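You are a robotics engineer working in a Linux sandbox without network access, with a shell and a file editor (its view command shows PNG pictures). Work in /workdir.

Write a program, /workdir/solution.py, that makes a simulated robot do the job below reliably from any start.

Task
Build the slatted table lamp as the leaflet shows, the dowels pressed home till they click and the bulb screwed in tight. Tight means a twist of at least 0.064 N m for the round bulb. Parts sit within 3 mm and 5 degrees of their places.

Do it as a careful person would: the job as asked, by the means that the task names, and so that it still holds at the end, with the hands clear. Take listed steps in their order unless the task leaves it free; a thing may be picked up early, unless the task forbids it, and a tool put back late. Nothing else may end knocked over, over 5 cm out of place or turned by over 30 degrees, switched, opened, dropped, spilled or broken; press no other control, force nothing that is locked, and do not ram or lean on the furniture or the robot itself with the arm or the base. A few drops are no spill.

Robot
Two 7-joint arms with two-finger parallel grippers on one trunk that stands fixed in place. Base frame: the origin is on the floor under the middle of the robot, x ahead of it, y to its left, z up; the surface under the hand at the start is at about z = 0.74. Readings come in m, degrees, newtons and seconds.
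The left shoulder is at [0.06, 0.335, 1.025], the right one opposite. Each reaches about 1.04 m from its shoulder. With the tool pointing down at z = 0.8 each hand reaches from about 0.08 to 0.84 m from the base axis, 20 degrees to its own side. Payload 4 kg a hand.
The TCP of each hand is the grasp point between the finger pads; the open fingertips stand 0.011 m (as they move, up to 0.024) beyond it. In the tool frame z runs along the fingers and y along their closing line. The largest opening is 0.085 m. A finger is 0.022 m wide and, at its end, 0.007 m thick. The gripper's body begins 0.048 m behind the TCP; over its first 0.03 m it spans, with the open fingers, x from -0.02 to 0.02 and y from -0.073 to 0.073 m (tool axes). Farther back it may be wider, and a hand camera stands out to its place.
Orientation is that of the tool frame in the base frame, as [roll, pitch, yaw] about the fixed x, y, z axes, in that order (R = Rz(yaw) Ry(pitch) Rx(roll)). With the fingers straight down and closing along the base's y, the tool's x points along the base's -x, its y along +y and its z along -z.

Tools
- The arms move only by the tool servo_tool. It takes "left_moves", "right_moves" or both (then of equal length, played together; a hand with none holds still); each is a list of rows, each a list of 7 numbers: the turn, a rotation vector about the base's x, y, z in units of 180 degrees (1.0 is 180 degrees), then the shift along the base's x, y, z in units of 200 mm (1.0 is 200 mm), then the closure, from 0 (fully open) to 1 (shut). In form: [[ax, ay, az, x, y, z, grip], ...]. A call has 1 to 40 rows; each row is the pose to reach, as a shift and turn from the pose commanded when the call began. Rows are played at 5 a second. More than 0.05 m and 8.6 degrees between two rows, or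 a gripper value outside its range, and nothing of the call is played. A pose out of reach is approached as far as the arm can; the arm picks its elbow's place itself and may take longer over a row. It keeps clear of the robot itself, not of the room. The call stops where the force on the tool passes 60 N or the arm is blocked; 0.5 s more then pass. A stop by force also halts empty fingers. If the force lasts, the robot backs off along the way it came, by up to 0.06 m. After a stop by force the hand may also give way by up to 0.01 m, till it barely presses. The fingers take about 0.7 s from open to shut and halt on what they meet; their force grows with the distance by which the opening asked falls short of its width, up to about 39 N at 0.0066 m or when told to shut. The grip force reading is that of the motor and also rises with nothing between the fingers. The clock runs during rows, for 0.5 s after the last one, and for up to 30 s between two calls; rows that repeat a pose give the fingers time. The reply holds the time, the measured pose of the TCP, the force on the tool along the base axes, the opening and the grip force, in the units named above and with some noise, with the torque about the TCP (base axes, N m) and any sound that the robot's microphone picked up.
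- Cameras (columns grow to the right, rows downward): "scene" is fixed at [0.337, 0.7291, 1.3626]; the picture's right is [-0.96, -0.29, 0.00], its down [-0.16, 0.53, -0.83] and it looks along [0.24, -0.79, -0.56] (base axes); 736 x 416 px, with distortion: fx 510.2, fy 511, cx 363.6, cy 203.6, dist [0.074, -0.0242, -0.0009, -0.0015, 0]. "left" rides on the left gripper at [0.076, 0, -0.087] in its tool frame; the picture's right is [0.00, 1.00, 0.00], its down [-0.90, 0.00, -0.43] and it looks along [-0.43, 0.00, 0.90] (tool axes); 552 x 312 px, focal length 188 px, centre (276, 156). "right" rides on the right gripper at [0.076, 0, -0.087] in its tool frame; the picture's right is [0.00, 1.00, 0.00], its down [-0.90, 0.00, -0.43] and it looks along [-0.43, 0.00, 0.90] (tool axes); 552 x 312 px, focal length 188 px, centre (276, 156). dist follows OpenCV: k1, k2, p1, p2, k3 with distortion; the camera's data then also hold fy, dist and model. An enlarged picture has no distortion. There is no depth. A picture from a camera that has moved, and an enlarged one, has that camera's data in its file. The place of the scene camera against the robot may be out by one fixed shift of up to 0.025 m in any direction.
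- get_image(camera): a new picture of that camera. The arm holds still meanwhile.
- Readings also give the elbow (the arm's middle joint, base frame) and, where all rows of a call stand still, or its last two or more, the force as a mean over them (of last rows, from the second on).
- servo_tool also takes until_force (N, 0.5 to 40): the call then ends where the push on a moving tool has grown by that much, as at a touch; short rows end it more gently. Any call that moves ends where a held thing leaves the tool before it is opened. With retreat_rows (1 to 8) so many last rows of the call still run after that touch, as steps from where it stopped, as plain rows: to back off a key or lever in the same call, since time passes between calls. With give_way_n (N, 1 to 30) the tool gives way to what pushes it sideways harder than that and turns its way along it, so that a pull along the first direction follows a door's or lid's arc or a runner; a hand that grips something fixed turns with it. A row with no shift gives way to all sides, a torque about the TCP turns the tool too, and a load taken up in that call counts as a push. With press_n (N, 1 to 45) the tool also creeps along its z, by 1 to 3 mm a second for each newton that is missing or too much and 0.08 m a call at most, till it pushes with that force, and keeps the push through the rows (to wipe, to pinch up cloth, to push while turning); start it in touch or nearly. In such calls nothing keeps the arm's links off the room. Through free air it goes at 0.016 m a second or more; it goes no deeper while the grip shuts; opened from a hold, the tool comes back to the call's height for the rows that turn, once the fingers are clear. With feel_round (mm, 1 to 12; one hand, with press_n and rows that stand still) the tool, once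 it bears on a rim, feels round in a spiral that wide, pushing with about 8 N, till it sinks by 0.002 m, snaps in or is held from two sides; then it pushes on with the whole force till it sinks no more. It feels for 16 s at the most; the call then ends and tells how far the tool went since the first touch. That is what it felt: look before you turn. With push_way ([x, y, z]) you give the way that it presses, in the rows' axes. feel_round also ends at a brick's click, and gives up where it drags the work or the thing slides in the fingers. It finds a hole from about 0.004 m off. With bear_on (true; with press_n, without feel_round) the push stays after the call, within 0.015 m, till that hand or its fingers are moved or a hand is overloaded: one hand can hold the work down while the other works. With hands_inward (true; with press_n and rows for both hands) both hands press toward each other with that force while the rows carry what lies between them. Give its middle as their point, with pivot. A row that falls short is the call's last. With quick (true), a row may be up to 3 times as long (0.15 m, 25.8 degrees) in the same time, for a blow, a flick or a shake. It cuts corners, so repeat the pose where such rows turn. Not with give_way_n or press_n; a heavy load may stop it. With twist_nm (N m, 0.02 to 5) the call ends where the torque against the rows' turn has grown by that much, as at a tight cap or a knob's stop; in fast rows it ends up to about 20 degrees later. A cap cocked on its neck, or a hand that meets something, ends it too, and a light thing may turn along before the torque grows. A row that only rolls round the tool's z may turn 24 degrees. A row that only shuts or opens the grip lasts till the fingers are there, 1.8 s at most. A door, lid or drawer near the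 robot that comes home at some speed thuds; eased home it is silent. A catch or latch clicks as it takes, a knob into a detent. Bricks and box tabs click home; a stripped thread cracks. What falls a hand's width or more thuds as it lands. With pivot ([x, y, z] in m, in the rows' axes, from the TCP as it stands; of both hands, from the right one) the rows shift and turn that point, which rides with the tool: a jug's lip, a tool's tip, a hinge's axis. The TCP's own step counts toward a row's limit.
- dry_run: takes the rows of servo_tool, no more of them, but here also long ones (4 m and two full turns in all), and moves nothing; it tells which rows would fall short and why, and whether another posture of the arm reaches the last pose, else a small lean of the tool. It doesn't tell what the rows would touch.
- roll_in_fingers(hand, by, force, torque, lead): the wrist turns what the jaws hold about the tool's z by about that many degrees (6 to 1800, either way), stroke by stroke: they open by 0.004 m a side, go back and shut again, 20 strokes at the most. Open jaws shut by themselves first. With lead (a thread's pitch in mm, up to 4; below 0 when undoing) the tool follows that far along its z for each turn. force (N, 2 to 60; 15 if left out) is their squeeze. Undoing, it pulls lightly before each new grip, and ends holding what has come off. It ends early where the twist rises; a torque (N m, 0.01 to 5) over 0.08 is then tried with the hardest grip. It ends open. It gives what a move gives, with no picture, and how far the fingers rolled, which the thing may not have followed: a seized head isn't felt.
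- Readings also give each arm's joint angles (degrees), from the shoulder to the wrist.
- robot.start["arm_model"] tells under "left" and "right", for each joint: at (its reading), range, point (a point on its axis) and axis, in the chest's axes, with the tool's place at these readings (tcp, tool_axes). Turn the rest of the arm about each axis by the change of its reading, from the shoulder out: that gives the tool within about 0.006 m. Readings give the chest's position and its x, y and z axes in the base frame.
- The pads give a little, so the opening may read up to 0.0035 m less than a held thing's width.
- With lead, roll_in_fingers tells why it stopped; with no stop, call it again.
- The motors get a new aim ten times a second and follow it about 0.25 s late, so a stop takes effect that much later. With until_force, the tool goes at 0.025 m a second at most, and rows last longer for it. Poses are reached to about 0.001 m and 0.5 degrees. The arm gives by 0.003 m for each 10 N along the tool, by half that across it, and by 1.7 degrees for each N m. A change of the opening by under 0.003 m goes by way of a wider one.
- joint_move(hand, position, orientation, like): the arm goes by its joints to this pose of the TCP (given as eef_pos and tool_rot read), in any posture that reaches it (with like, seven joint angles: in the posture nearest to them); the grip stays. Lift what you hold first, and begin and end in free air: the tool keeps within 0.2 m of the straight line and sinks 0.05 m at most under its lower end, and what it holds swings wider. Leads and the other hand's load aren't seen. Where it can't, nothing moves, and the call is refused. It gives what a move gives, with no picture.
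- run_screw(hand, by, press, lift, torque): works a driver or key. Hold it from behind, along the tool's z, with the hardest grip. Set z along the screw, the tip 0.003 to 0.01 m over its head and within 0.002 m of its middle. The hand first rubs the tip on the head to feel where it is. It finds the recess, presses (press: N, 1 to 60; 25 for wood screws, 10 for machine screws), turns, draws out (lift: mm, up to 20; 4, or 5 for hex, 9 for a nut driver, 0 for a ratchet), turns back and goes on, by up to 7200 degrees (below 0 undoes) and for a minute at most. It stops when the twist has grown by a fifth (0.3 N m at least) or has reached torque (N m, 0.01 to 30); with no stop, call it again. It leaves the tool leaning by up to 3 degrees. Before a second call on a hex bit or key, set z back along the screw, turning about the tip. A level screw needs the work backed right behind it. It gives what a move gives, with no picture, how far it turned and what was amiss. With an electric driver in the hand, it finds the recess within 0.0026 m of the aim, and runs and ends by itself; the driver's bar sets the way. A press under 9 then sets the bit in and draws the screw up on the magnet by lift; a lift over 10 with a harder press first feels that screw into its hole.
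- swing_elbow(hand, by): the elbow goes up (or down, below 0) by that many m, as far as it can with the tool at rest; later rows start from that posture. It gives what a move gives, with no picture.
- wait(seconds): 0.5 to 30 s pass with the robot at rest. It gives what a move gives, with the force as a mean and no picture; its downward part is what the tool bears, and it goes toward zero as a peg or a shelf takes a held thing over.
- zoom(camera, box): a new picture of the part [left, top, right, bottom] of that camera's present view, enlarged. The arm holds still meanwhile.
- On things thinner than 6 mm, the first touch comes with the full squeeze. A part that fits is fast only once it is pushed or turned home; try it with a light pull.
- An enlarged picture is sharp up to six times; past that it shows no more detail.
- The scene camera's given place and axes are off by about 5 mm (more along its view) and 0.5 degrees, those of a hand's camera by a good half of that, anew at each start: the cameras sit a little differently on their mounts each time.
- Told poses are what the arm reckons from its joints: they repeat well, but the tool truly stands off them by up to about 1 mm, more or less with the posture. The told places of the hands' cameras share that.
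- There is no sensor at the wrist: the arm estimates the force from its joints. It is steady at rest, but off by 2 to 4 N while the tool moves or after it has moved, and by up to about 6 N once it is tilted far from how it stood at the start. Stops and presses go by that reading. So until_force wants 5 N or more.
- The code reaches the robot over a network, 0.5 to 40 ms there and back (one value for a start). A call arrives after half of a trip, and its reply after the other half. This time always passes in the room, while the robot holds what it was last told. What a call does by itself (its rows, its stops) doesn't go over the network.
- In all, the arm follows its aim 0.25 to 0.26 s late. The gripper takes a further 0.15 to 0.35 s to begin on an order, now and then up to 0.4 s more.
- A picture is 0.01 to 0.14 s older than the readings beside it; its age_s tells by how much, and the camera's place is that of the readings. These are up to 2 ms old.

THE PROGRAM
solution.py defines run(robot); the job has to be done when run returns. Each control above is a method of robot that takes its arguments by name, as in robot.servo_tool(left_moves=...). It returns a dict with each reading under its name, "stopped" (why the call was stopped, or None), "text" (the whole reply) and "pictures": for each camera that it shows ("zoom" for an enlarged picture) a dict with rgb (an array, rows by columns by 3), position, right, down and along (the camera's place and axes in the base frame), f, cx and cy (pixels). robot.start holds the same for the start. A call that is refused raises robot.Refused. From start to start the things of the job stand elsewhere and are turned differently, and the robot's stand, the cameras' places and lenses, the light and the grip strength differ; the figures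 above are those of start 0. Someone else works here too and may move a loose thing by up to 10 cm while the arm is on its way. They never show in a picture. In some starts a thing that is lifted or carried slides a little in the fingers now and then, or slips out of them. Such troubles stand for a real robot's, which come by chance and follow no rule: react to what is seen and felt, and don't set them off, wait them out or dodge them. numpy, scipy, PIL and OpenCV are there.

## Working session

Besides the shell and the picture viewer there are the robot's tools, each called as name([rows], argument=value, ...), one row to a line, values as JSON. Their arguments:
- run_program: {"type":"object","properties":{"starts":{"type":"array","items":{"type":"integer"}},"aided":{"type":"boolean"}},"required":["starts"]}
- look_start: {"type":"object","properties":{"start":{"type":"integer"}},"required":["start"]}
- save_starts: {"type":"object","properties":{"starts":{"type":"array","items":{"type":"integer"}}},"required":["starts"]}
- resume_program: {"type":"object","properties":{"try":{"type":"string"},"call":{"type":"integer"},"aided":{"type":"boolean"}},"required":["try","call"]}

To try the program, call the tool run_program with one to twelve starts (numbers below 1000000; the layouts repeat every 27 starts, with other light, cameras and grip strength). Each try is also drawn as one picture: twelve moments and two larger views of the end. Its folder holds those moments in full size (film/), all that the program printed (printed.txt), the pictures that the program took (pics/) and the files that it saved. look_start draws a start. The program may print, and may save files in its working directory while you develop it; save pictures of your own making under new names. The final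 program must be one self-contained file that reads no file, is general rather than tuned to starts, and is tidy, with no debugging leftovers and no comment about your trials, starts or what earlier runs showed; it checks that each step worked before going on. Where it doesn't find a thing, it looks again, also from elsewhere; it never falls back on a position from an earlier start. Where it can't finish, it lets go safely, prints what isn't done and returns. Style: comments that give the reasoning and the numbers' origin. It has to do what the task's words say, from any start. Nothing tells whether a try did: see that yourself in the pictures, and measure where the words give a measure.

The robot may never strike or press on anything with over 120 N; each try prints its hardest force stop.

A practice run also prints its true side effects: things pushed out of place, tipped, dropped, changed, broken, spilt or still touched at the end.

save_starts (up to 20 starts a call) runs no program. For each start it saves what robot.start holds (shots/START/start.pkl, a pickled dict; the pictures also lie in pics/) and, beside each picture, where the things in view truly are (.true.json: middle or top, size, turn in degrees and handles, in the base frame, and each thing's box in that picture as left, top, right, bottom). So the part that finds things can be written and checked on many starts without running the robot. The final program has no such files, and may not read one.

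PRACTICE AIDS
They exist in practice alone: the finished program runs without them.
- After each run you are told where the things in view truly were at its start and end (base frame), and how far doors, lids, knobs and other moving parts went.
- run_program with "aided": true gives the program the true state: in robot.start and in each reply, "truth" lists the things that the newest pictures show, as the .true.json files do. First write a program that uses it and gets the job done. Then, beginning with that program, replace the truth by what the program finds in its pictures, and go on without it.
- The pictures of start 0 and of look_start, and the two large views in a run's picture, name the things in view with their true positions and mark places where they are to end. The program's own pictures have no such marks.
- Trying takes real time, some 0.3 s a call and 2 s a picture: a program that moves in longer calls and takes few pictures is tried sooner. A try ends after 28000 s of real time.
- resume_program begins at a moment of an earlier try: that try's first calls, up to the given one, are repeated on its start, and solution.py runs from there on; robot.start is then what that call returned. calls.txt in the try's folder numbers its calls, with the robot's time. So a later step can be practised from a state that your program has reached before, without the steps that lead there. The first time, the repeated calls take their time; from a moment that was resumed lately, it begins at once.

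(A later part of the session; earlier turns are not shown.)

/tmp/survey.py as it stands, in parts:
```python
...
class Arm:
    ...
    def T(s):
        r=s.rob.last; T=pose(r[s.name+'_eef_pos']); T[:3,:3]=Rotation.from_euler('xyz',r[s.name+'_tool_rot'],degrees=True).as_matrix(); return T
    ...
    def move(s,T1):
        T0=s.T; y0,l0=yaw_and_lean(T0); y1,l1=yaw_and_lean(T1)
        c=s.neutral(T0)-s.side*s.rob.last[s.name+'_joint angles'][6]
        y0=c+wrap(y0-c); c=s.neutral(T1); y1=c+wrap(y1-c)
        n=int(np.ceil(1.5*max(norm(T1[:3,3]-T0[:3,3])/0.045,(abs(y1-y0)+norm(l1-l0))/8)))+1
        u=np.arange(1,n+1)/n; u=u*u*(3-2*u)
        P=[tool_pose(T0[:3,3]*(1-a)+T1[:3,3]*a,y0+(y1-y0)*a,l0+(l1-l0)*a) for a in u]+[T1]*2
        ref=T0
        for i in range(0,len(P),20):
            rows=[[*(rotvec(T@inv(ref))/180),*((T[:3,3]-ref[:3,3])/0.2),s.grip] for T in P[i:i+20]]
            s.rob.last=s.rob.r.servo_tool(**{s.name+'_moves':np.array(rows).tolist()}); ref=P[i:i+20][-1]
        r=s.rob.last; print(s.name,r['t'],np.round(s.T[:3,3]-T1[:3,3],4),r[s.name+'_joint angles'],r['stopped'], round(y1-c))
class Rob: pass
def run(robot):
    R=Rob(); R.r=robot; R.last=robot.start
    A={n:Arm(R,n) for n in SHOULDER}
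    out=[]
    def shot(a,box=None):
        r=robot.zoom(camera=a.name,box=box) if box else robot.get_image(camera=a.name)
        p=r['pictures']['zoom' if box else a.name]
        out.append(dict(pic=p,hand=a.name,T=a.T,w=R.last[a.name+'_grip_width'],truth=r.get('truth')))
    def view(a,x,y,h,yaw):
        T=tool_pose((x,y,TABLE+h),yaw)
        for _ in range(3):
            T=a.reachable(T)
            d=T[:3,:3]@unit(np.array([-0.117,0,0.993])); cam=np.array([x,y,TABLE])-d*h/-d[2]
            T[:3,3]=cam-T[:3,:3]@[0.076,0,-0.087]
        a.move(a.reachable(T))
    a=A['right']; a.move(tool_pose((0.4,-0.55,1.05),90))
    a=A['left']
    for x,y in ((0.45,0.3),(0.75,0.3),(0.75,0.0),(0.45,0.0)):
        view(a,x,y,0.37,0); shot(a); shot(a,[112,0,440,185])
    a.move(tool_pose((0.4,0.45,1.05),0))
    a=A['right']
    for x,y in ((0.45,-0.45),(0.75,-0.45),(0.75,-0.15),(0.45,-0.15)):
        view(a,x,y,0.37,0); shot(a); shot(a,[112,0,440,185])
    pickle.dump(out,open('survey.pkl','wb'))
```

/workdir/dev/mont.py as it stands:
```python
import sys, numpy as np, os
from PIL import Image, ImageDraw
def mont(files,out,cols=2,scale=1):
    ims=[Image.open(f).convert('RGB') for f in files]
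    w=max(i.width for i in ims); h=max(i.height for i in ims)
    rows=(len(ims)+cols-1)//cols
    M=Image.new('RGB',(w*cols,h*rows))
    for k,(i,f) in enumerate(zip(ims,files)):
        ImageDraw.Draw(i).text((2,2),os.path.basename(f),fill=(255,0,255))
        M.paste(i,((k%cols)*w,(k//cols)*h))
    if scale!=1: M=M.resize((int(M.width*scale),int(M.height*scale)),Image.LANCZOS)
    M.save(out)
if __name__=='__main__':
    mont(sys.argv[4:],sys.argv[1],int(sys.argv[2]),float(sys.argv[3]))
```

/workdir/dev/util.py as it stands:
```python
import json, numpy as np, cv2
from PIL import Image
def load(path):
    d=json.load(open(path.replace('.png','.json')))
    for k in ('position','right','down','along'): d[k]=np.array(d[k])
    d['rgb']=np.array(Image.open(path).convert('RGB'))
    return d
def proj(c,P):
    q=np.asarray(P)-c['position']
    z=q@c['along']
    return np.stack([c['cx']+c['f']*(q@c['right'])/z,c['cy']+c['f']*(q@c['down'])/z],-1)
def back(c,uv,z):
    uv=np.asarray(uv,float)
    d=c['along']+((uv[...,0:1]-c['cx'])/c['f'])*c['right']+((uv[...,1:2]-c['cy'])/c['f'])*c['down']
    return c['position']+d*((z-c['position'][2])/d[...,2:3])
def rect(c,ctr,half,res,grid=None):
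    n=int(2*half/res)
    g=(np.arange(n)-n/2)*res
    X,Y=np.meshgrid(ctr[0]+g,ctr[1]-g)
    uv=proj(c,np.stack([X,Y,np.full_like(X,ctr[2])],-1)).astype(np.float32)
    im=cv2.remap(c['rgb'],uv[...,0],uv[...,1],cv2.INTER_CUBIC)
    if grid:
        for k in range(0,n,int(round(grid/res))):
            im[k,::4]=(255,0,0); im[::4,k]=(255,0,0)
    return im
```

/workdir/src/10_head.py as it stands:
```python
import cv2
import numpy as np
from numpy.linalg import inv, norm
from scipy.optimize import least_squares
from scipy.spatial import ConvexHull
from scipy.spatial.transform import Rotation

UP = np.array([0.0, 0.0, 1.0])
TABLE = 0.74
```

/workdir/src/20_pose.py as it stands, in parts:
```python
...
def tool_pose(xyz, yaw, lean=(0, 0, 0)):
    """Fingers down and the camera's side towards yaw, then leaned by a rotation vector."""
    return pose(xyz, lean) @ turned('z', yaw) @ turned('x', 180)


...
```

```bash
cd /workdir; ls runs; ls runs/007*; cat runs/007*/printed.txt
```

```text
002_start0
003_start0
004_start13
005_start13
006_start13
007_start27
007_start28
007_start29
007_start30
007_start31
007_start32
007_start33
007_start34
007_start35
007_start36
007_start37
007_start38
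runs/007_start27:
calls.txt
film
film.png
pics
printed.txt
solution.py
survey.pkl

runs/007_start28:
calls.txt
film
film.png
pics
printed.txt
solution.py
survey.pkl

runs/007_start29:
calls.txt
film
film.png
pics
printed.txt
solution.py
survey.pkl

runs/007_start30:
calls.txt
film
film.png
pics
printed.txt
solution.py
survey.pkl

runs/007_start31:
calls.txt
film
film.png
pics
printed.txt
solution.py
survey.pkl

runs/007_start32:
calls.txt
film
film.png
pics
printed.txt
solution.py
survey.pkl

runs/007_start33:
calls.txt
film
film.png
pics
printed.txt
solution.py
survey.pkl

runs/007_start34:
calls.txt
film
film.png
pics
printed.txt
solution.py
survey.pkl

runs/007_start35:
calls.txt
film
film.png
pics
printed.txt
solution.py
survey.pkl

runs/007_start36:
calls.txt
film
film.png
pics
printed.txt
solution.py
survey.pkl

runs/007_start37:
calls.txt
film
film.png
pics
printed.txt
solution.py
survey.pkl

runs/007_start38:
calls.txt
film
film.png
pics
printed.txt
solution.py
survey.pkl
right 4.5 [ 0.     -0.0001 -0.0001] [-46.8, 14.8, -18.1, 89.4, 4.9, 76.7, 118.1] None 102
left 12.9 [ 0.0003 -0.0005  0.0004] [0.2, 8.7, -5.3, 101.4, 1.0, 69.7, -5.8] None 26
left 15.7 [-0.0002  0.0006 -0.0006] [0.0, 28.0, -3.6, 79.4, 1.9, 56.8, -3.7] None 23
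left 18.6 [-0.0003 -0.0002  0.0003] [23.6, 23.7, -4.4, 92.0, 3.9, 36.6, -29.8] None 48
left 21.1 [ 0.0002 -0.0001  0.0001] [38.8, 25.7, -6.1, 77.7, 2.8, 76.8, -45.0] None 63
left 25.4 [ 0.0001  0.0004 -0.0004] [-7.4, 7.6, 14.3, 97.7, -2.1, 74.8, 22.2] None 1
right 29.9 [-0.0001  0.0002  0.    ] [-25.8, 11.3, -8.9, 98.4, 2.1, 70.3, 16.3] None -2
right 32.6 [ 0.0001 -0.0002  0.0002] [-17.5, 28.4, -10.9, 79.7, 6.7, 55.3, 5.9] None -10
right 35.5 [ 0.      0.0006 -0.0002] [8.1, 26.7, -11.4, 84.0, 8.2, 49.9, -21.8] None -36
right 38.0 [-0.0001 -0.0007  0.0003] [14.9, 14.7, -14.5, 94.3, 3.6, 71.3, -30.0] None -47
right 4.5 [-0.0002 -0.0003 -0.0001] [-52.0, 15.4, -24.7, 89.3, 6.4, 76.7, 116.9] None 102
left 13.1 [-0.0005  0.0005  0.0002] [-18.7, 10.5, -27.7, 100.7, 5.3, 70.2, -10.3] None 26
left 15.8 [ 0.0006 -0.      0.0001] [-12.8, 30.4, -24.9, 78.4, 15.5, 58.5, -13.7] None 23
left 18.7 [-0.0002 -0.0004 -0.0003] [10.8, 25.5, -23.7, 91.8, 19.9, 37.5, -43.0] None 48
left 21.2 [ 0.      0.0002 -0.0001] [25.9, 28.3, -27.6, 76.9, 13.1, 78.2, -53.6] None 63
left 25.6 [0.0003 0.     0.0001] [-26.4, 8.0, -7.7, 97.2, 1.0, 74.7, 18.5] None 1
right 30.1 [-0.0002  0.0004  0.0001] [-30.0, 11.9, -13.9, 97.9, 3.2, 70.8, 15.3] None -2
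right 32.8 [0.0006 0.0002 0.0002] [-20.0, 29.0, -15.0, 79.2, 9.2, 55.9, 3.6] None -10
right 35.7 [-0.0003 -0.0001 -0.0005] [5.2, 27.0, -15.4, 84.0, 10.0, 50.2, -22.8] None -36
right 38.2 [0.0005 0.0004 0.0004] [11.4, 15.3, -19.9, 94.0, 5.7, 71.5, -32.5] None -47
right 4.5 [ 0.     -0.0002  0.0003] [-26.5, 13.6, 8.6, 90.1, -2.3, 76.5, 125.3] None 102
left 13.0 [-0.0005  0.0001  0.0004] [-21.6, 11.0, -31.4, 100.5, 6.1, 70.4, -11.4] None 26
left 15.7 [ 0.0004  0.0001 -0.0006] [-15.3, 30.8, -29.4, 79.2, 19.0, 58.0, -16.4] None 23
left 18.7 [-0.0003 -0.0003  0.0001] [7.9, 26.2, -27.8, 91.5, 22.5, 38.4, -44.8] None 48
left 21.2 [ 0.      0.0003 -0.0001] [23.7, 28.8, -31.6, 77.0, 15.3, 78.3, -55.2] None 63
left 25.6 [ 0.0002  0.0001 -0.0002] [-30.4, 8.6, -12.7, 96.7, 2.1, 75.2, 17.4] None 1
right 30.1 [-0.0002  0.0003 -0.0006] [-6.2, 11.2, 15.2, 98.7, -3.1, 70.8, 22.4] None -2
right 32.8 [ 0.0002 -0.0001  0.0001] [-1.8, 28.0, 14.3, 80.3, -9.5, 55.7, 17.8] None -10
right 35.8 [ 0.0002  0.0003 -0.    ] [22.5, 25.9, 11.2, 84.8, -7.3, 49.8, -9.5] None -36
right 38.3 [-0.0006 -0.0001  0.0002] [35.3, 13.9, 11.1, 94.9, -2.7, 71.5, -23.8] None -47
right 4.5 [ 0.      0.0003 -0.0002] [-24.5, 13.5, 10.9, 90.3, -2.4, 76.4, 125.8] None 102
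left 12.9 [0.0002 0.0003 0.0004] [12.5, 8.5, 9.3, 101.7, -1.6, 69.8, -2.8] None 26
left 15.7 [ 0.0002 -0.     -0.0011] [8.1, 27.9, 9.1, 79.7, -5.6, 57.1, 1.7] None 23
left 18.6 [-0.0002 -0.0008  0.0008] [31.5, 23.4, 6.6, 92.3, -4.1, 36.4, -23.3] None 48
left 21.2 [-0.0007  0.0005 -0.0001] [47.1, 25.1, 7.2, 78.5, -3.1, 76.4, -39.9] None 63
left 25.5 [ 0.0005 -0.0004 -0.0002] [2.9, 7.8, 26.3, 98.1, -3.8, 74.9, 24.1] None 1
right 30.0 [-0.0003  0.0001 -0.0002] [-4.4, 10.8, 17.3, 99.3, -3.3, 70.2, 22.4] None -2
right 32.8 [ 0.0006 -0.0002  0.0002] [-0.2, 28.1, 16.8, 80.2, -10.9, 56.0, 18.5] None -10
right 35.7 [-0.0002 -0.0001  0.0005] [25.4, 26.2, 15.6, 84.5, -10.0, 50.6, -7.5] None -36
right 38.2 [-0.0003 -0.0003 -0.0002] [37.1, 13.7, 13.5, 95.3, -3.4, 71.1, -22.8] None -47
right 4.5 [ 0.0001  0.0004 -0.0006] [-48.0, 15.0, -19.7, 89.4, 5.3, 76.7, 117.8] None 102
left 12.9 [-0.0002  0.0001  0.0003] [-5.4, 9.0, -11.4, 101.3, 1.6, 69.7, -6.4] None 26
left 15.7 [ 0.0002  0.0003 -0.0002] [-3.0, 28.4, -8.8, 79.2, 5.8, 57.0, -6.6] None 23
left 18.6 [-0.      0.0001 -0.0007] [20.8, 23.9, -8.7, 92.2, 7.8, 36.3, -33.4] None 48
left 21.1 [-0.0001 -0.0001  0.0009] [34.0, 26.2, -13.4, 77.5, 5.8, 76.9, -47.0] None 63
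left 25.5 [-0.0001  0.0001 -0.0006] [-13.4, 7.8, 7.4, 97.5, -1.2, 74.9, 21.0] None 1
right 30.0 [-0.0005 -0.0003  0.0005] [-26.9, 11.5, -10.0, 98.1, 2.3, 70.7, 16.5] None -2
right 32.7 [ 0.0007 -0.0001  0.0001] [-17.5, 28.5, -11.1, 79.6, 7.1, 55.4, 4.8] None -10
right 35.6 [-0.0004  0.0005 -0.0004] [7.5, 26.7, -12.1, 84.1, 8.1, 49.9, -21.4] None -36
right 38.2 [ 0.     -0.0004  0.0003] [14.9, 14.7, -14.8, 94.4, 3.9, 71.1, -30.6] None -47
right 4.5 [ 0.0002 -0.0001 -0.0006] [-41.8, 14.4, -11.3, 89.5, 2.8, 76.5, 120.1] None 102
left 13.0 [ 0.0003 -0.0003 -0.0004] [-7.4, 9.3, -14.3, 101.2, 2.6, 69.7, -7.3] None 26
left 15.8 [-0.0003  0.0004  0.0002] [-6.0, 28.6, -13.2, 79.3, 7.8, 57.1, -8.3] None 23
left 18.8 [ 0.0003 -0.0002 -0.0002] [18.5, 24.3, -12.3, 91.7, 10.8, 37.1, -35.4] None 48
left 21.4 [-0.0006 -0.      0.0005] [33.5, 26.1, -14.6, 77.8, 6.5, 76.7, -48.3] None 63
left 25.9 [-0.0001  0.0008 -0.0001] [-14.5, 7.8, 6.1, 97.4, -0.9, 75.0, 20.7] None 1
right 30.4 [ 0.0001 -0.0003  0.0006] [-20.9, 11.1, -3.0, 98.3, 1.0, 70.5, 17.9] None -2
right 33.2 [-0.0003  0.0008  0.    ] [-12.9, 28.1, -3.5, 79.6, 1.6, 55.5, 9.4] None -10
right 36.2 [ 0.0003 -0.0004 -0.0006] [10.5, 26.3, -7.1, 84.3, 4.6, 49.5, -18.8] None -36
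right 38.9 [-0.0002 -0.0004  0.0006] [18.9, 14.3, -9.8, 94.4, 2.6, 71.3, -29.4] None -47
right 4.6 [0.0001 0.0001 0.    ] [-71.8, 22.3, -55.9, 88.4, 18.6, 79.5, 104.5] None 102
left 13.0 [-0.0002  0.0001  0.    ] [-5.3, 9.2, -11.4, 101.1, 1.7, 70.0, -6.2] None 26
left 15.8 [0.0004 0.0002 0.0001] [-3.0, 28.4, -8.8, 79.0, 5.7, 57.2, -6.8] None 23
left 18.9 [-0.0005  0.     -0.0002] [20.5, 23.8, -8.9, 92.4, 7.6, 35.9, -33.3] None 48
left 21.5 [ 0.0001 -0.0004  0.0007] [34.4, 26.1, -13.1, 77.5, 5.9, 76.8, -47.1] None 63
left 25.9 [-0.0003  0.0002 -0.0003] [-12.9, 7.6, 7.7, 97.7, -0.8, 74.7, 20.6] None 1
right 30.4 [ 0.0002 -0.0007  0.0004] [-49.2, 14.7, -38.4, 97.4, 9.6, 71.2, 8.6] None -2
right 33.2 [-0.0001  0.001  -0.0009] [-30.5, 31.9, -33.8, 79.2, 22.8, 57.9, -6.3] None -10
right 36.3 [ 0.0001 -0.0004  0.0002] [-5.3, 29.9, -33.3, 83.3, 23.2, 52.7, -32.9] None -36
right 38.9 [-0.0003  0.0001  0.    ] [-3.1, 17.9, -39.2, 94.0, 11.5, 71.9, -38.2] None -47
right 4.5 [ 0.0001  0.0004 -0.0005] [-40.6, 14.2, -10.0, 89.6, 2.7, 76.6, 120.5] None 102
left 13.0 [ 0.0001 -0.0002  0.0003] [-24.8, 11.2, -35.0, 100.6, 6.8, 70.1, -12.1] None 26
left 15.7 [-0.0002 -0.0001 -0.0003] [-15.4, 31.2, -30.3, 78.7, 20.1, 59.0, -17.4] None 23
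left 18.7 [-0.0002  0.0003 -0.0005] [6.0, 26.7, -30.4, 91.6, 24.3, 38.5, -45.7] None 48
left 21.3 [0.0002 0.0002 0.0006] [22.5, 29.4, -34.0, 76.7, 16.6, 78.9, -56.3] None 63
left 25.6 [-0.0005  0.0001  0.    ] [-33.1, 8.4, -15.3, 97.1, 2.0, 74.8, 17.4] None 1
right 30.1 [ 0.     -0.      0.0004] [-20.2, 11.2, -1.8, 98.3, 0.4, 70.6, 18.1] None -2
right 32.9 [-0.     -0.0003 -0.0001] [-12.2, 27.9, -2.4, 79.9, 1.4, 55.3, 9.5] None -10
right 35.9 [0.0001 0.0003 0.0001] [12.7, 26.0, -4.1, 84.4, 3.0, 49.5, -17.7] None -36
right 38.5 [-0.0001 -0.0003  0.0001] [21.1, 14.4, -6.8, 94.2, 1.6, 71.6, -28.4] None -47
right 4.5 [0.     0.0003 0.    ] [-67.3, 19.6, -47.4, 88.7, 14.4, 78.2, 108.6] None 102
left 13.0 [-0.0003 -0.0003  0.0001] [-4.8, 9.1, -11.0, 101.1, 1.8, 69.9, -6.7] None 26
left 15.8 [ 0.0003 -0.     -0.0001] [-2.9, 28.3, -8.6, 79.3, 5.3, 56.8, -6.3] None 23
left 18.8 [-0.      0.0003  0.    ] [21.0, 23.9, -8.4, 91.9, 7.7, 36.7, -33.0] None 48
left 21.3 [-0.0002 -0.      0.0003] [34.4, 26.0, -12.8, 77.7, 5.6, 76.7, -47.3] None 63
left 25.7 [ 0.0007 -0.0001 -0.0005] [-13.0, 7.8, 7.9, 97.5, -1.4, 74.9, 21.1] None 1
right 30.2 [0.0003 0.0002 0.0001] [-43.0, 13.7, -30.4, 97.3, 7.4, 71.3, 10.8] None -2
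right 33.0 [-0.0001 -0.0003 -0.0003] [-27.8, 30.7, -28.1, 79.4, 18.2, 56.6, -2.7] None -10
right 36.0 [ 0.0003 -0.0003  0.0001] [-2.6, 29.1, -28.4, 83.2, 19.5, 52.0, -29.9] None -36
right 38.6 [-0.0006  0.0002  0.0001] [1.0, 17.0, -33.6, 93.8, 9.7, 71.9, -36.5] None -47
right 4.5 [-0.0004  0.0002 -0.0001] [-52.3, 15.3, -25.2, 89.5, 6.7, 76.5, 116.1] None 102
left 13.1 [ 0.0004  0.0001 -0.0003] [-19.3, 10.5, -28.3, 100.8, 5.3, 69.9, -10.1] None 26
left 15.9 [-0.0005 -0.0002  0.0004] [-12.8, 30.3, -25.3, 78.6, 16.2, 58.6, -14.5] None 23
left 18.9 [-0.0004  0.0007 -0.0004] [10.4, 25.6, -24.1, 91.7, 20.1, 37.8, -43.2] None 48
left 21.5 [ 0.0005 -0.0002  0.0003] [25.2, 28.1, -28.6, 77.3, 13.5, 77.6, -53.7] None 63
left 25.9 [-0.0001  0.     -0.0005] [-27.1, 8.1, -8.8, 97.2, 1.4, 74.7, 18.2] None 1
right 30.5 [ 0.0002 -0.0003 -0.0001] [-30.6, 11.9, -14.4, 97.9, 3.1, 70.6, 15.6] None -2
right 33.3 [ 0.0005 -0.0001  0.0002] [-20.2, 29.0, -15.2, 79.3, 9.2, 55.9, 4.0] None -10
right 36.3 [-0.0003  0.     -0.0001] [4.3, 27.1, -16.9, 84.1, 11.4, 50.0, -24.5] None -36
right 38.9 [-0.0001  0.0005  0.0003] [11.3, 15.4, -19.9, 93.9, 5.6, 71.7, -32.1] None -47
right 4.6 [ 0.      0.0007 -0.0003] [-43.7, 14.3, -13.8, 89.7, 3.5, 76.3, 119.7] None 102
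left 13.0 [-0.0003  0.0004  0.0003] [-20.9, 10.8, -30.2, 100.6, 5.6, 70.3, -10.8] None 26
left 15.9 [ 0.0004 -0.     -0.0004] [-14.5, 30.7, -28.3, 79.0, 18.7, 58.3, -16.1] None 23
left 18.9 [ 0.0001 -0.0002  0.0002] [8.3, 26.1, -27.1, 91.5, 21.6, 38.2, -44.1] None 48
left 21.6 [-0.0007  0.0006 -0.0001] [25.1, 28.1, -28.9, 77.4, 13.7, 77.7, -54.0] None 63
left 26.0 [-0.0002 -0.0009  0.    ] [-29.2, 8.0, -11.2, 97.3, 1.6, 74.6, 17.7] None 1
right 30.5 [ 0.0003 -0.0001 -0.0003] [-23.0, 11.4, -5.1, 98.2, 1.0, 70.5, 17.4] None -2
right 33.4 [-0.0006  0.0003  0.0001] [-14.0, 27.9, -5.3, 80.1, 3.0, 55.0, 8.7] None -10
right 36.4 [ 0.0005 -0.0002  0.0005] [10.7, 26.3, -6.7, 84.0, 4.1, 49.9, -18.8] None -36
right 39.0 [ 0.     -0.0004 -0.0005] [19.3, 14.4, -9.4, 94.5, 2.7, 71.2, -29.1] None -47
right 4.5 [0.0004 0.0002 0.0003] [-76.3, 25.9, -65.3, 88.3, 23.5, 81.2, 99.4] None 102
left 12.9 [ 0.0005 -0.0003  0.0003] [5.8, 8.8, 1.5, 101.3, -0.3, 70.0, -4.2] None 26
left 15.7 [-0.0009  0.0002 -0.0003] [3.9, 27.5, 2.3, 80.2, -1.4, 56.2, -1.4] None 23
left 18.6 [ 0.0001  0.     -0.0005] [27.2, 23.6, 0.7, 92.0, 0.1, 36.6, -27.0] None 48
left 21.1 [-0.0003 -0.      0.0003] [41.9, 25.2, -1.1, 78.2, 0.5, 76.3, -42.8] None 63
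left 25.5 [ 0.0005  0.0003 -0.0002] [-3.4, 7.8, 19.0, 97.7, -2.7, 75.1, 22.8] None 1
right 30.0 [-0.0006 -0.0005 -0.0003] [-53.3, 16.0, -44.2, 97.2, 11.6, 71.8, 6.9] None -2
right 32.7 [0.0003 0.0007 0.0004] [-32.5, 32.8, -37.7, 79.0, 25.7, 58.6, -8.2] None -10
right 35.6 [ 0.     -0.0006 -0.0011] [-8.1, 31.0, -37.9, 83.6, 26.7, 53.0, -35.6] None -36
right 38.1 [0.     0.0001 0.0009] [-5.6, 19.1, -43.4, 93.3, 13.5, 73.0, -40.1] None -47
```

```bash
cd /workdir
cat > /tmp/v.py <<'EOF'
import pickle, numpy as np
from PIL import Image
ims=[]
for k,s in enumerate(range(27,39)):
    d=pickle.load(open(f'runs/007_start{s}/survey.pkl','rb'))
    ims.append(d[[4,12,6,2,14,10][k%6]]['pic']['rgb'])
Image.fromarray(np.vstack([np.hstack(ims[i:i+3]) for i in range(0,12,3)])).save('/tmp/a.png')
EOF
python3 /tmp/v.py
```

```text
(no output)
```

View /tmp/a.png

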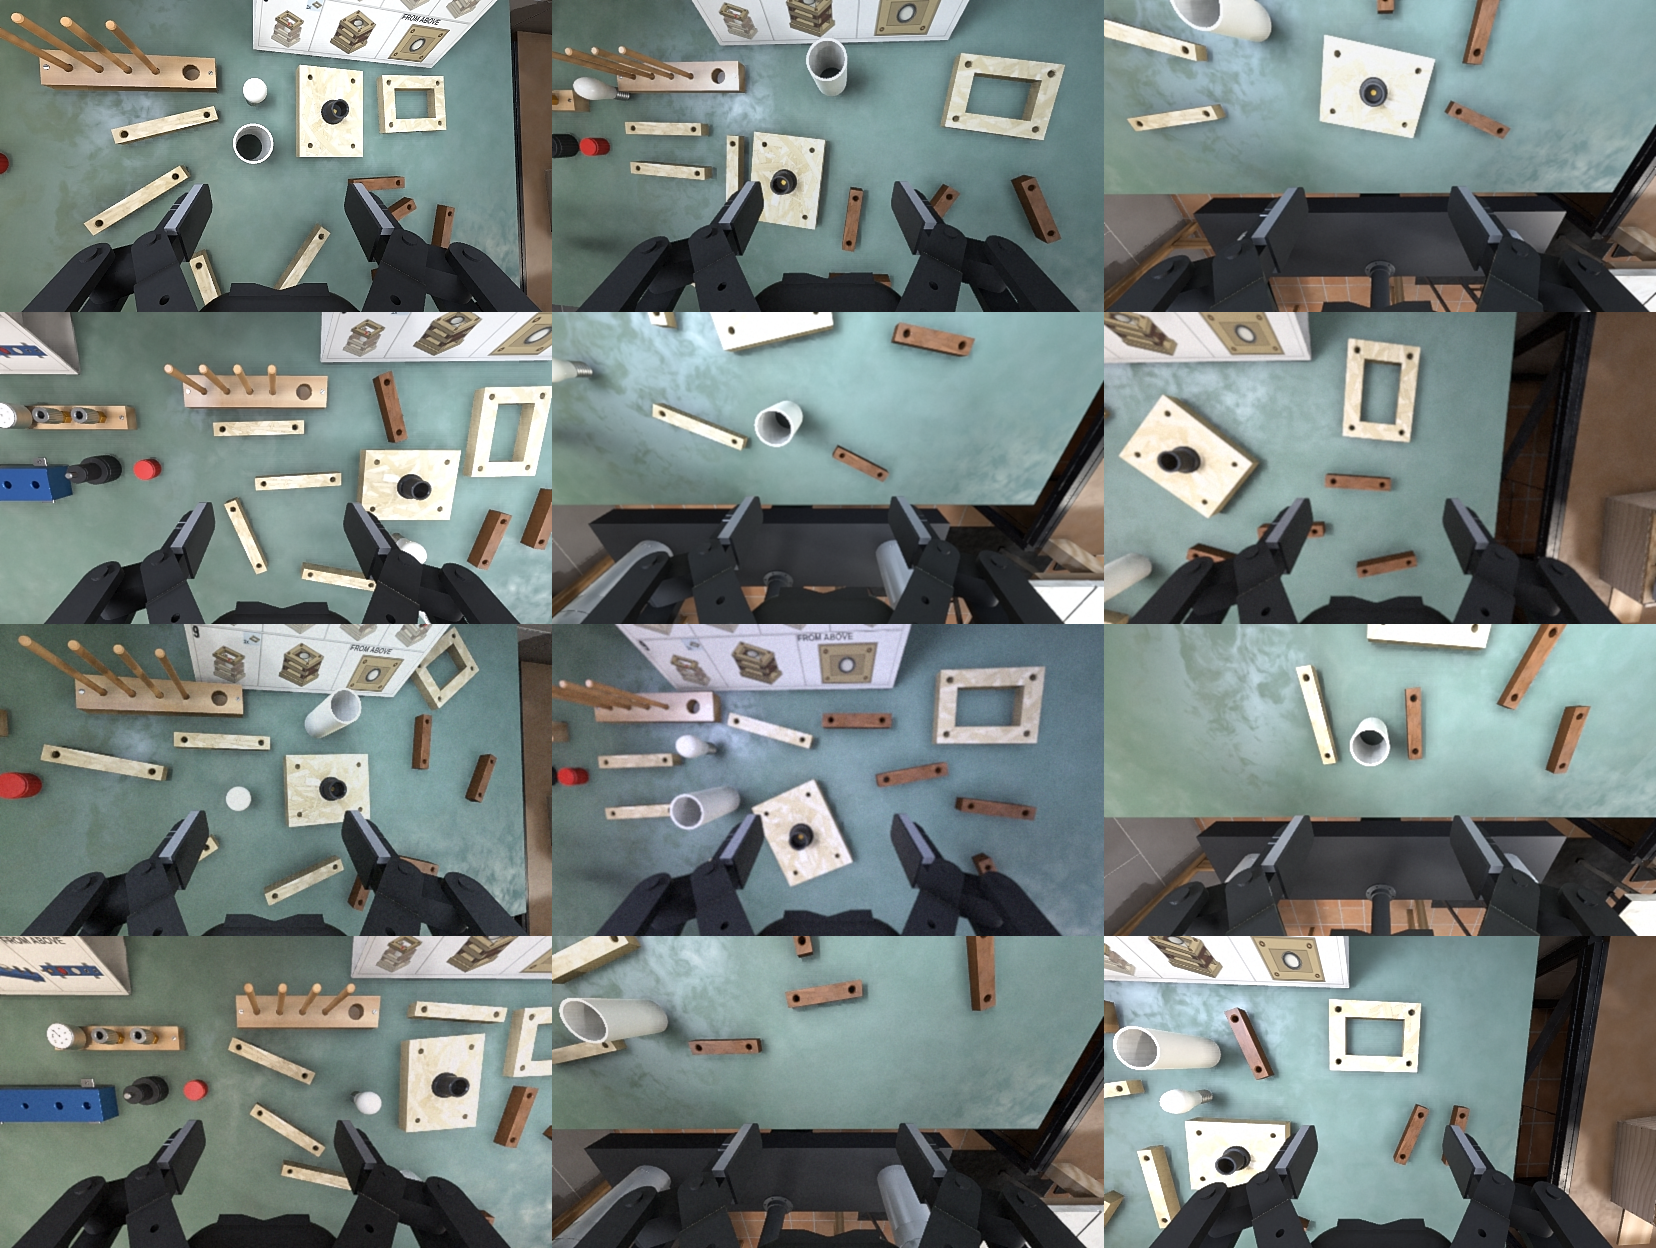

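```bash
cd /workdir; cat > /tmp/c.py <<'EOF'
import sys; sys.path.insert(0,'dev')
from util import *
import pickle
rows={}
ims=[]
for s in range(27,39):
    D=pickle.load(open(f'runs/007_start{s}/survey.pkl','rb'))
    tr={}
    for d in D:
        for t in d['truth'] or []: tr[(t['name'],round(t['centre'][0],2),round(t['centre'][1],2))]=t
    for d in D[::2]:
        c=d['pic']; im=cv2.GaussianBlur(c['rgb'].astype(np.float32),(0,0),0.7)
        L=np.log(im+8); rg=L[...,0]-L[...,1]; bg=L[...,2]-L[...,1]; lum=L.mean(-1)
        m=[np.median(a[:180]) for a in (rg,bg,lum)]
        rows.setdefault('tablemed',[]).append(m)
        for t in tr.values():
            P=np.array(t['centre']); a=np.radians(t['yaw']); u=np.array([np.cos(a),np.sin(a),0])
            n=t['name']
            if 'slat' in n: P[2]=0.762
            elif 'base' in n: P=P+0.06*u; P[2]=0.766
            elif 'frame' in n: P=P+0.067*u; P[2]=0.758
            elif 'bulb' in n: P[2]=0.792
            elif 'tube' in n: P[2]=0.83
            elif 'dowel' in n: P[2]=0.85
            else: continue
            uv=proj(c,P).astype(int)
            if 5<uv[0]<547 and 5<uv[1]<175: rows.setdefault(n,[]).append([x[uv[1],uv[0]]-mm for x,mm in zip((rg,bg,lum),m)])
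    if s in (27,34,35):
        c=D[12]['pic']; im=cv2.GaussianBlur(c['rgb'].astype(np.float32),(0,0),1); L=np.log(im+8); rg=L[...,0]-L[...,1]; bg=L[...,2]-L[...,1]; lum=L.mean(-1)
        ims.append(np.hstack([np.clip(128+k*(a-np.median(a[:180])),0,255) for a,k in ((rg,400),(bg,400),(lum,120))]))
for n,r in rows.items():
    print(n,len(r),[np.round(np.percentile(np.array(r)[:,k],[1,10,50,90,99]),2).tolist() for k in range(3)])
Image.fromarray(np.vstack(ims).astype(np.uint8)).save('/tmp/a.png')
EOF
python3 /tmp/c.py
```

```text
tablemed 96 [[-0.22, -0.17, -0.14, -0.1, -0.02], [-0.09, -0.08, -0.01, 0.02, 0.09], [4.59, 4.86, 5.02, 5.16, 5.24]]
long slat 141 [[0.1, 0.13, 0.17, 0.21, 0.24], [-0.15, -0.11, -0.05, 0.01, 0.09], [0.13, 0.32, 0.43, 0.53, 0.64]]
lamp base 36 [[0.03, 0.1, 0.14, 0.17, 0.17], [-0.1, -0.08, -0.02, 0.06, 0.09], [0.43, 0.46, 0.54, 0.64, 0.67]]
tube shade 34 [[0.01, 0.07, 0.12, 0.15, 0.15], [-0.03, -0.02, 0.01, 0.11, 0.13], [-1.29, -0.8, -0.2, 0.31, 0.57]]
beech dowel 111 [[0.28, 0.34, 0.39, 0.42, 0.44], [-0.42, -0.39, -0.34, -0.25, -0.2], [-0.61, -0.49, -0.23, -0.07, 0.2]]
round bulb 34 [[0.07, 0.11, 0.13, 0.16, 0.17], [-0.01, -0.0, 0.02, 0.07, 0.09], [0.39, 0.48, 0.56, 0.65, 0.72]]
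lamp frame 36 [[0.02, 0.06, 0.16, 0.19, 0.2], [-0.14, -0.11, -0.08, -0.03, 0.06], [0.33, 0.37, 0.45, 0.57, 0.66]]
short slat 147 [[0.15, 0.32, 0.42, 0.44, 0.46], [-0.25, -0.22, -0.18, -0.07, 0.03], [-0.34, -0.26, -0.12, 0.09, 0.42]]
```

View /tmp/a.png

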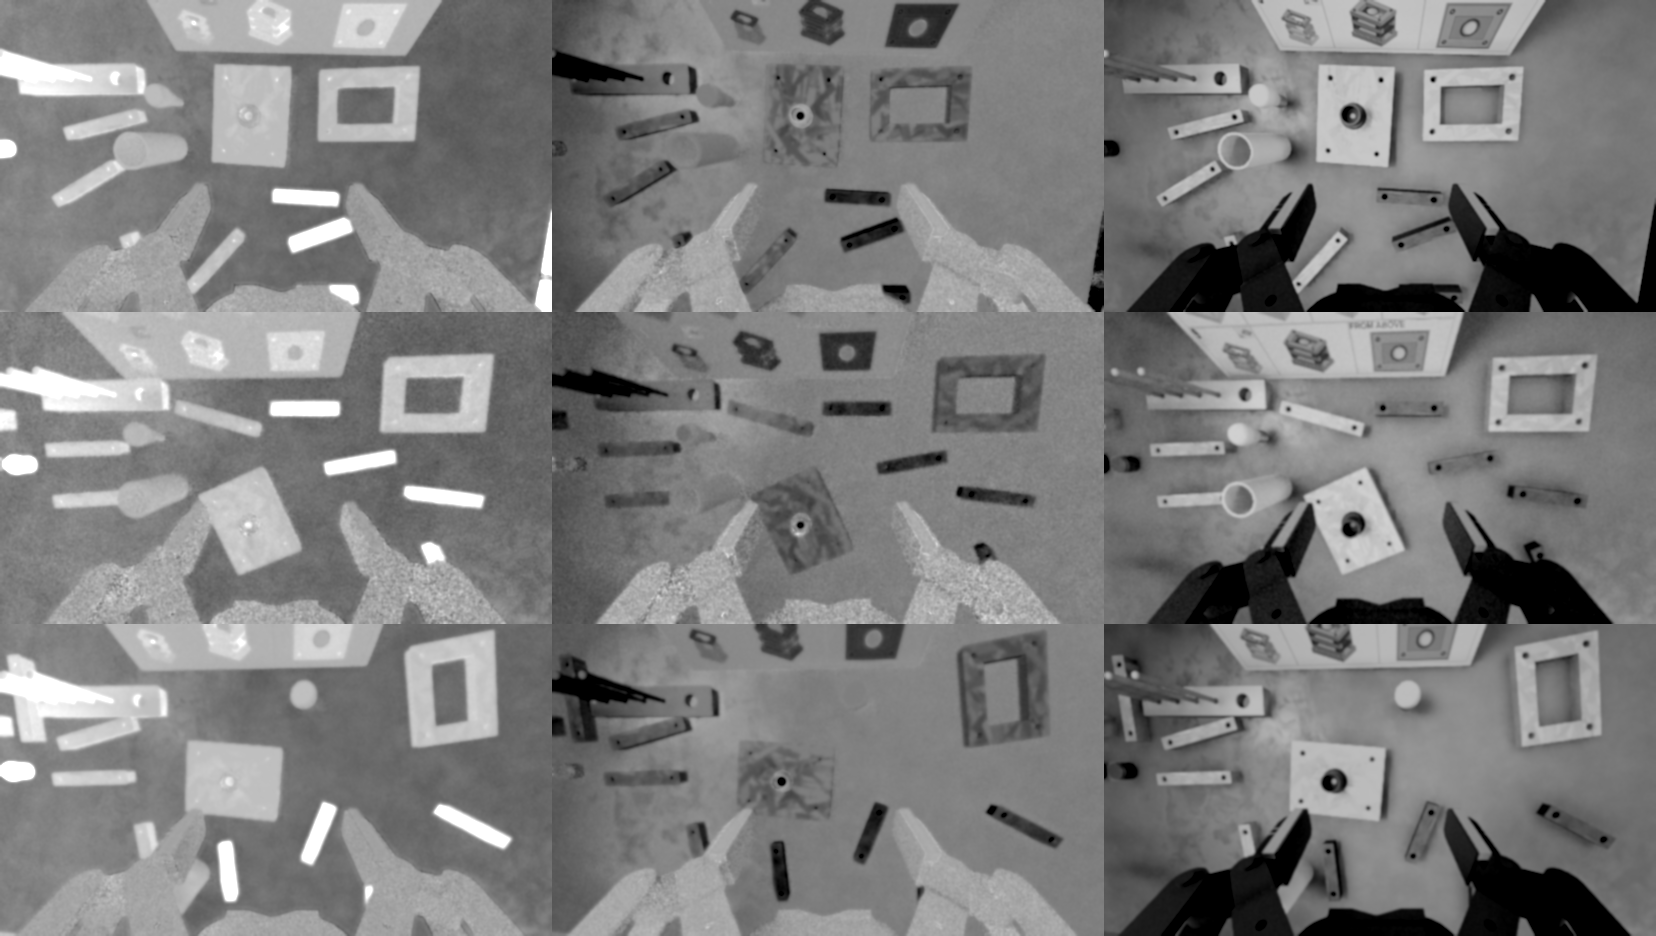

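```bash
cd /workdir; python3 - <<'EOF'
s=open('/tmp/survey.py').read()
s=s[:s.index("    a=A['right']; a.move(tool_pose((0.4,-0.55")]
s=s.replace("; print(s.name,r['t'],np.round(s.T[:3,3]-T1[:3,3],4),r[s.name+'_joint angles'],r['stopped'], round(y1-c))","")
s+='''
    l,r=A['left'],A['right']
    l.move(tool_pose((0.5,0.4,1.05),0))
    l.move(tool_pose((0.45,0.30,1.02),90,(-60,0,0)))
    r.grip=0.72
    r.move(tool_pose((0.45,-0.08,0.93),0))
    out.append(r.T); shot(l); shot(l,[176,60,376,250])
    r.move(tool_pose((0.45,-0.08,0.93),-90))
    out.append(r.T); shot(l); shot(l,[176,60,376,250]); shot(r)
    r.move(tool_pose((0.4,-0.45,1.05),0)); 
    l.move(tool_pose((0.62,0.25,0.97),-100,(-45,0,0))); shot(l)
    l.move(tool_pose((0.68,0.25,0.84),-90,(-55,0,0))); shot(l); shot(l,[176,20,376,190])
    l.move(tool_pose((0.68,0.25,1.0),-90,(-55,0,0)))
    pickle.dump(out,open('survey.pkl','wb'))
'''
s=s.replace("l.move(tool_pose((0.45,0.30,1.02),90,(-60,0,0)))","l.move(tool_pose((0.45,0.18,1.0),90,(-64,0,0)))")
open('/tmp/side.py','w').write(s)
EOF
cat src/10_head.py src/20_pose.py /tmp/side.py > solution.py
```

```text
(no output)
```

run_program(starts=[7])

```text
start 7: the program ran to its end; ended at 48 s after 21 calls; force stops 0; side effects: none; picture: runs/008_start7/film.png
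truly, at the start (base frame, m): lamp base middle [0.526, -0.106, 0.768], turned 26.0 degrees; tube shade middle [0.587, 0.06, 0.792], turned 87.0 degrees; long slat middle [0.455, 0.081, 0.751], turned 132.0 degrees; long slat middle [0.559, 0.237, 0.751], turned -85.0 degrees; short slat middle [0.646, -0.309, 0.751], turned -78.0 degrees; short slat middle [0.586, -0.461, 0.751], turned -96.0 degrees; long slat middle [0.665, 0.24, 0.751], turned -87.0 degrees; long slat middle [0.726, -0.043, 0.751], turned -105.0 degrees; short slat middle [0.744, -0.206, 0.751], turned 90.0 degrees; short slat middle [0.436, -0.475, 0.751], turned -153.0 degrees; lamp frame middle [0.766, -0.431, 0.749], turned -90.0 degrees; beech dowel middle [0.77, 0.28, 0.811], turned -180.0 degrees; beech dowel middle [0.77, 0.24, 0.811], turned -180.0 degrees; beech dowel middle [0.77, 0.2, 0.811], turned -180.0 degrees; beech dowel middle [0.77, 0.16, 0.811], turned -180.0 degrees; round bulb middle [0.692, 0.092, 0.776], turned -68.0 degrees
truly, at the end (base frame, m): lamp base middle [0.526, -0.106, 0.768], turned 26.0 degrees; tube shade middle [0.587, 0.06, 0.792], turned 87.0 degrees; long slat middle [0.455, 0.081, 0.751], turned 132.0 degrees; long slat middle [0.559, 0.237, 0.751], turned -85.0 degrees; short slat middle [0.646, -0.309, 0.751], turned -78.0 degrees; short slat middle [0.586, -0.461, 0.751], turned -96.0 degrees; long slat middle [0.665, 0.24, 0.751], turned -87.0 degrees; long slat middle [0.726, -0.043, 0.751], turned -105.0 degrees; short slat middle [0.744, -0.206, 0.751], turned 90.0 degrees; short slat middle [0.436, -0.475, 0.751], turned -153.0 degrees; lamp frame middle [0.766, -0.431, 0.749], turned -90.0 degrees; beech dowel middle [0.77, 0.28,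 0.811], turned -180.0 degrees; beech dowel middle [0.77, 0.24, 0.811], turned -180.0 degrees; beech dowel middle [0.77, 0.2, 0.811], turned -180.0 degrees; beech dowel middle [0.77, 0.16, 0.811], turned -180.0 degrees; round bulb middle [0.692, 0.092, 0.776], turned -68.0 degrees
```

```bash
cd /workdir; python3 dev/mont.py /tmp/a.png 3 1 $(ls runs/008_start7/pics/*.png | grep -v 000_ )
```

```text
(no output)
```

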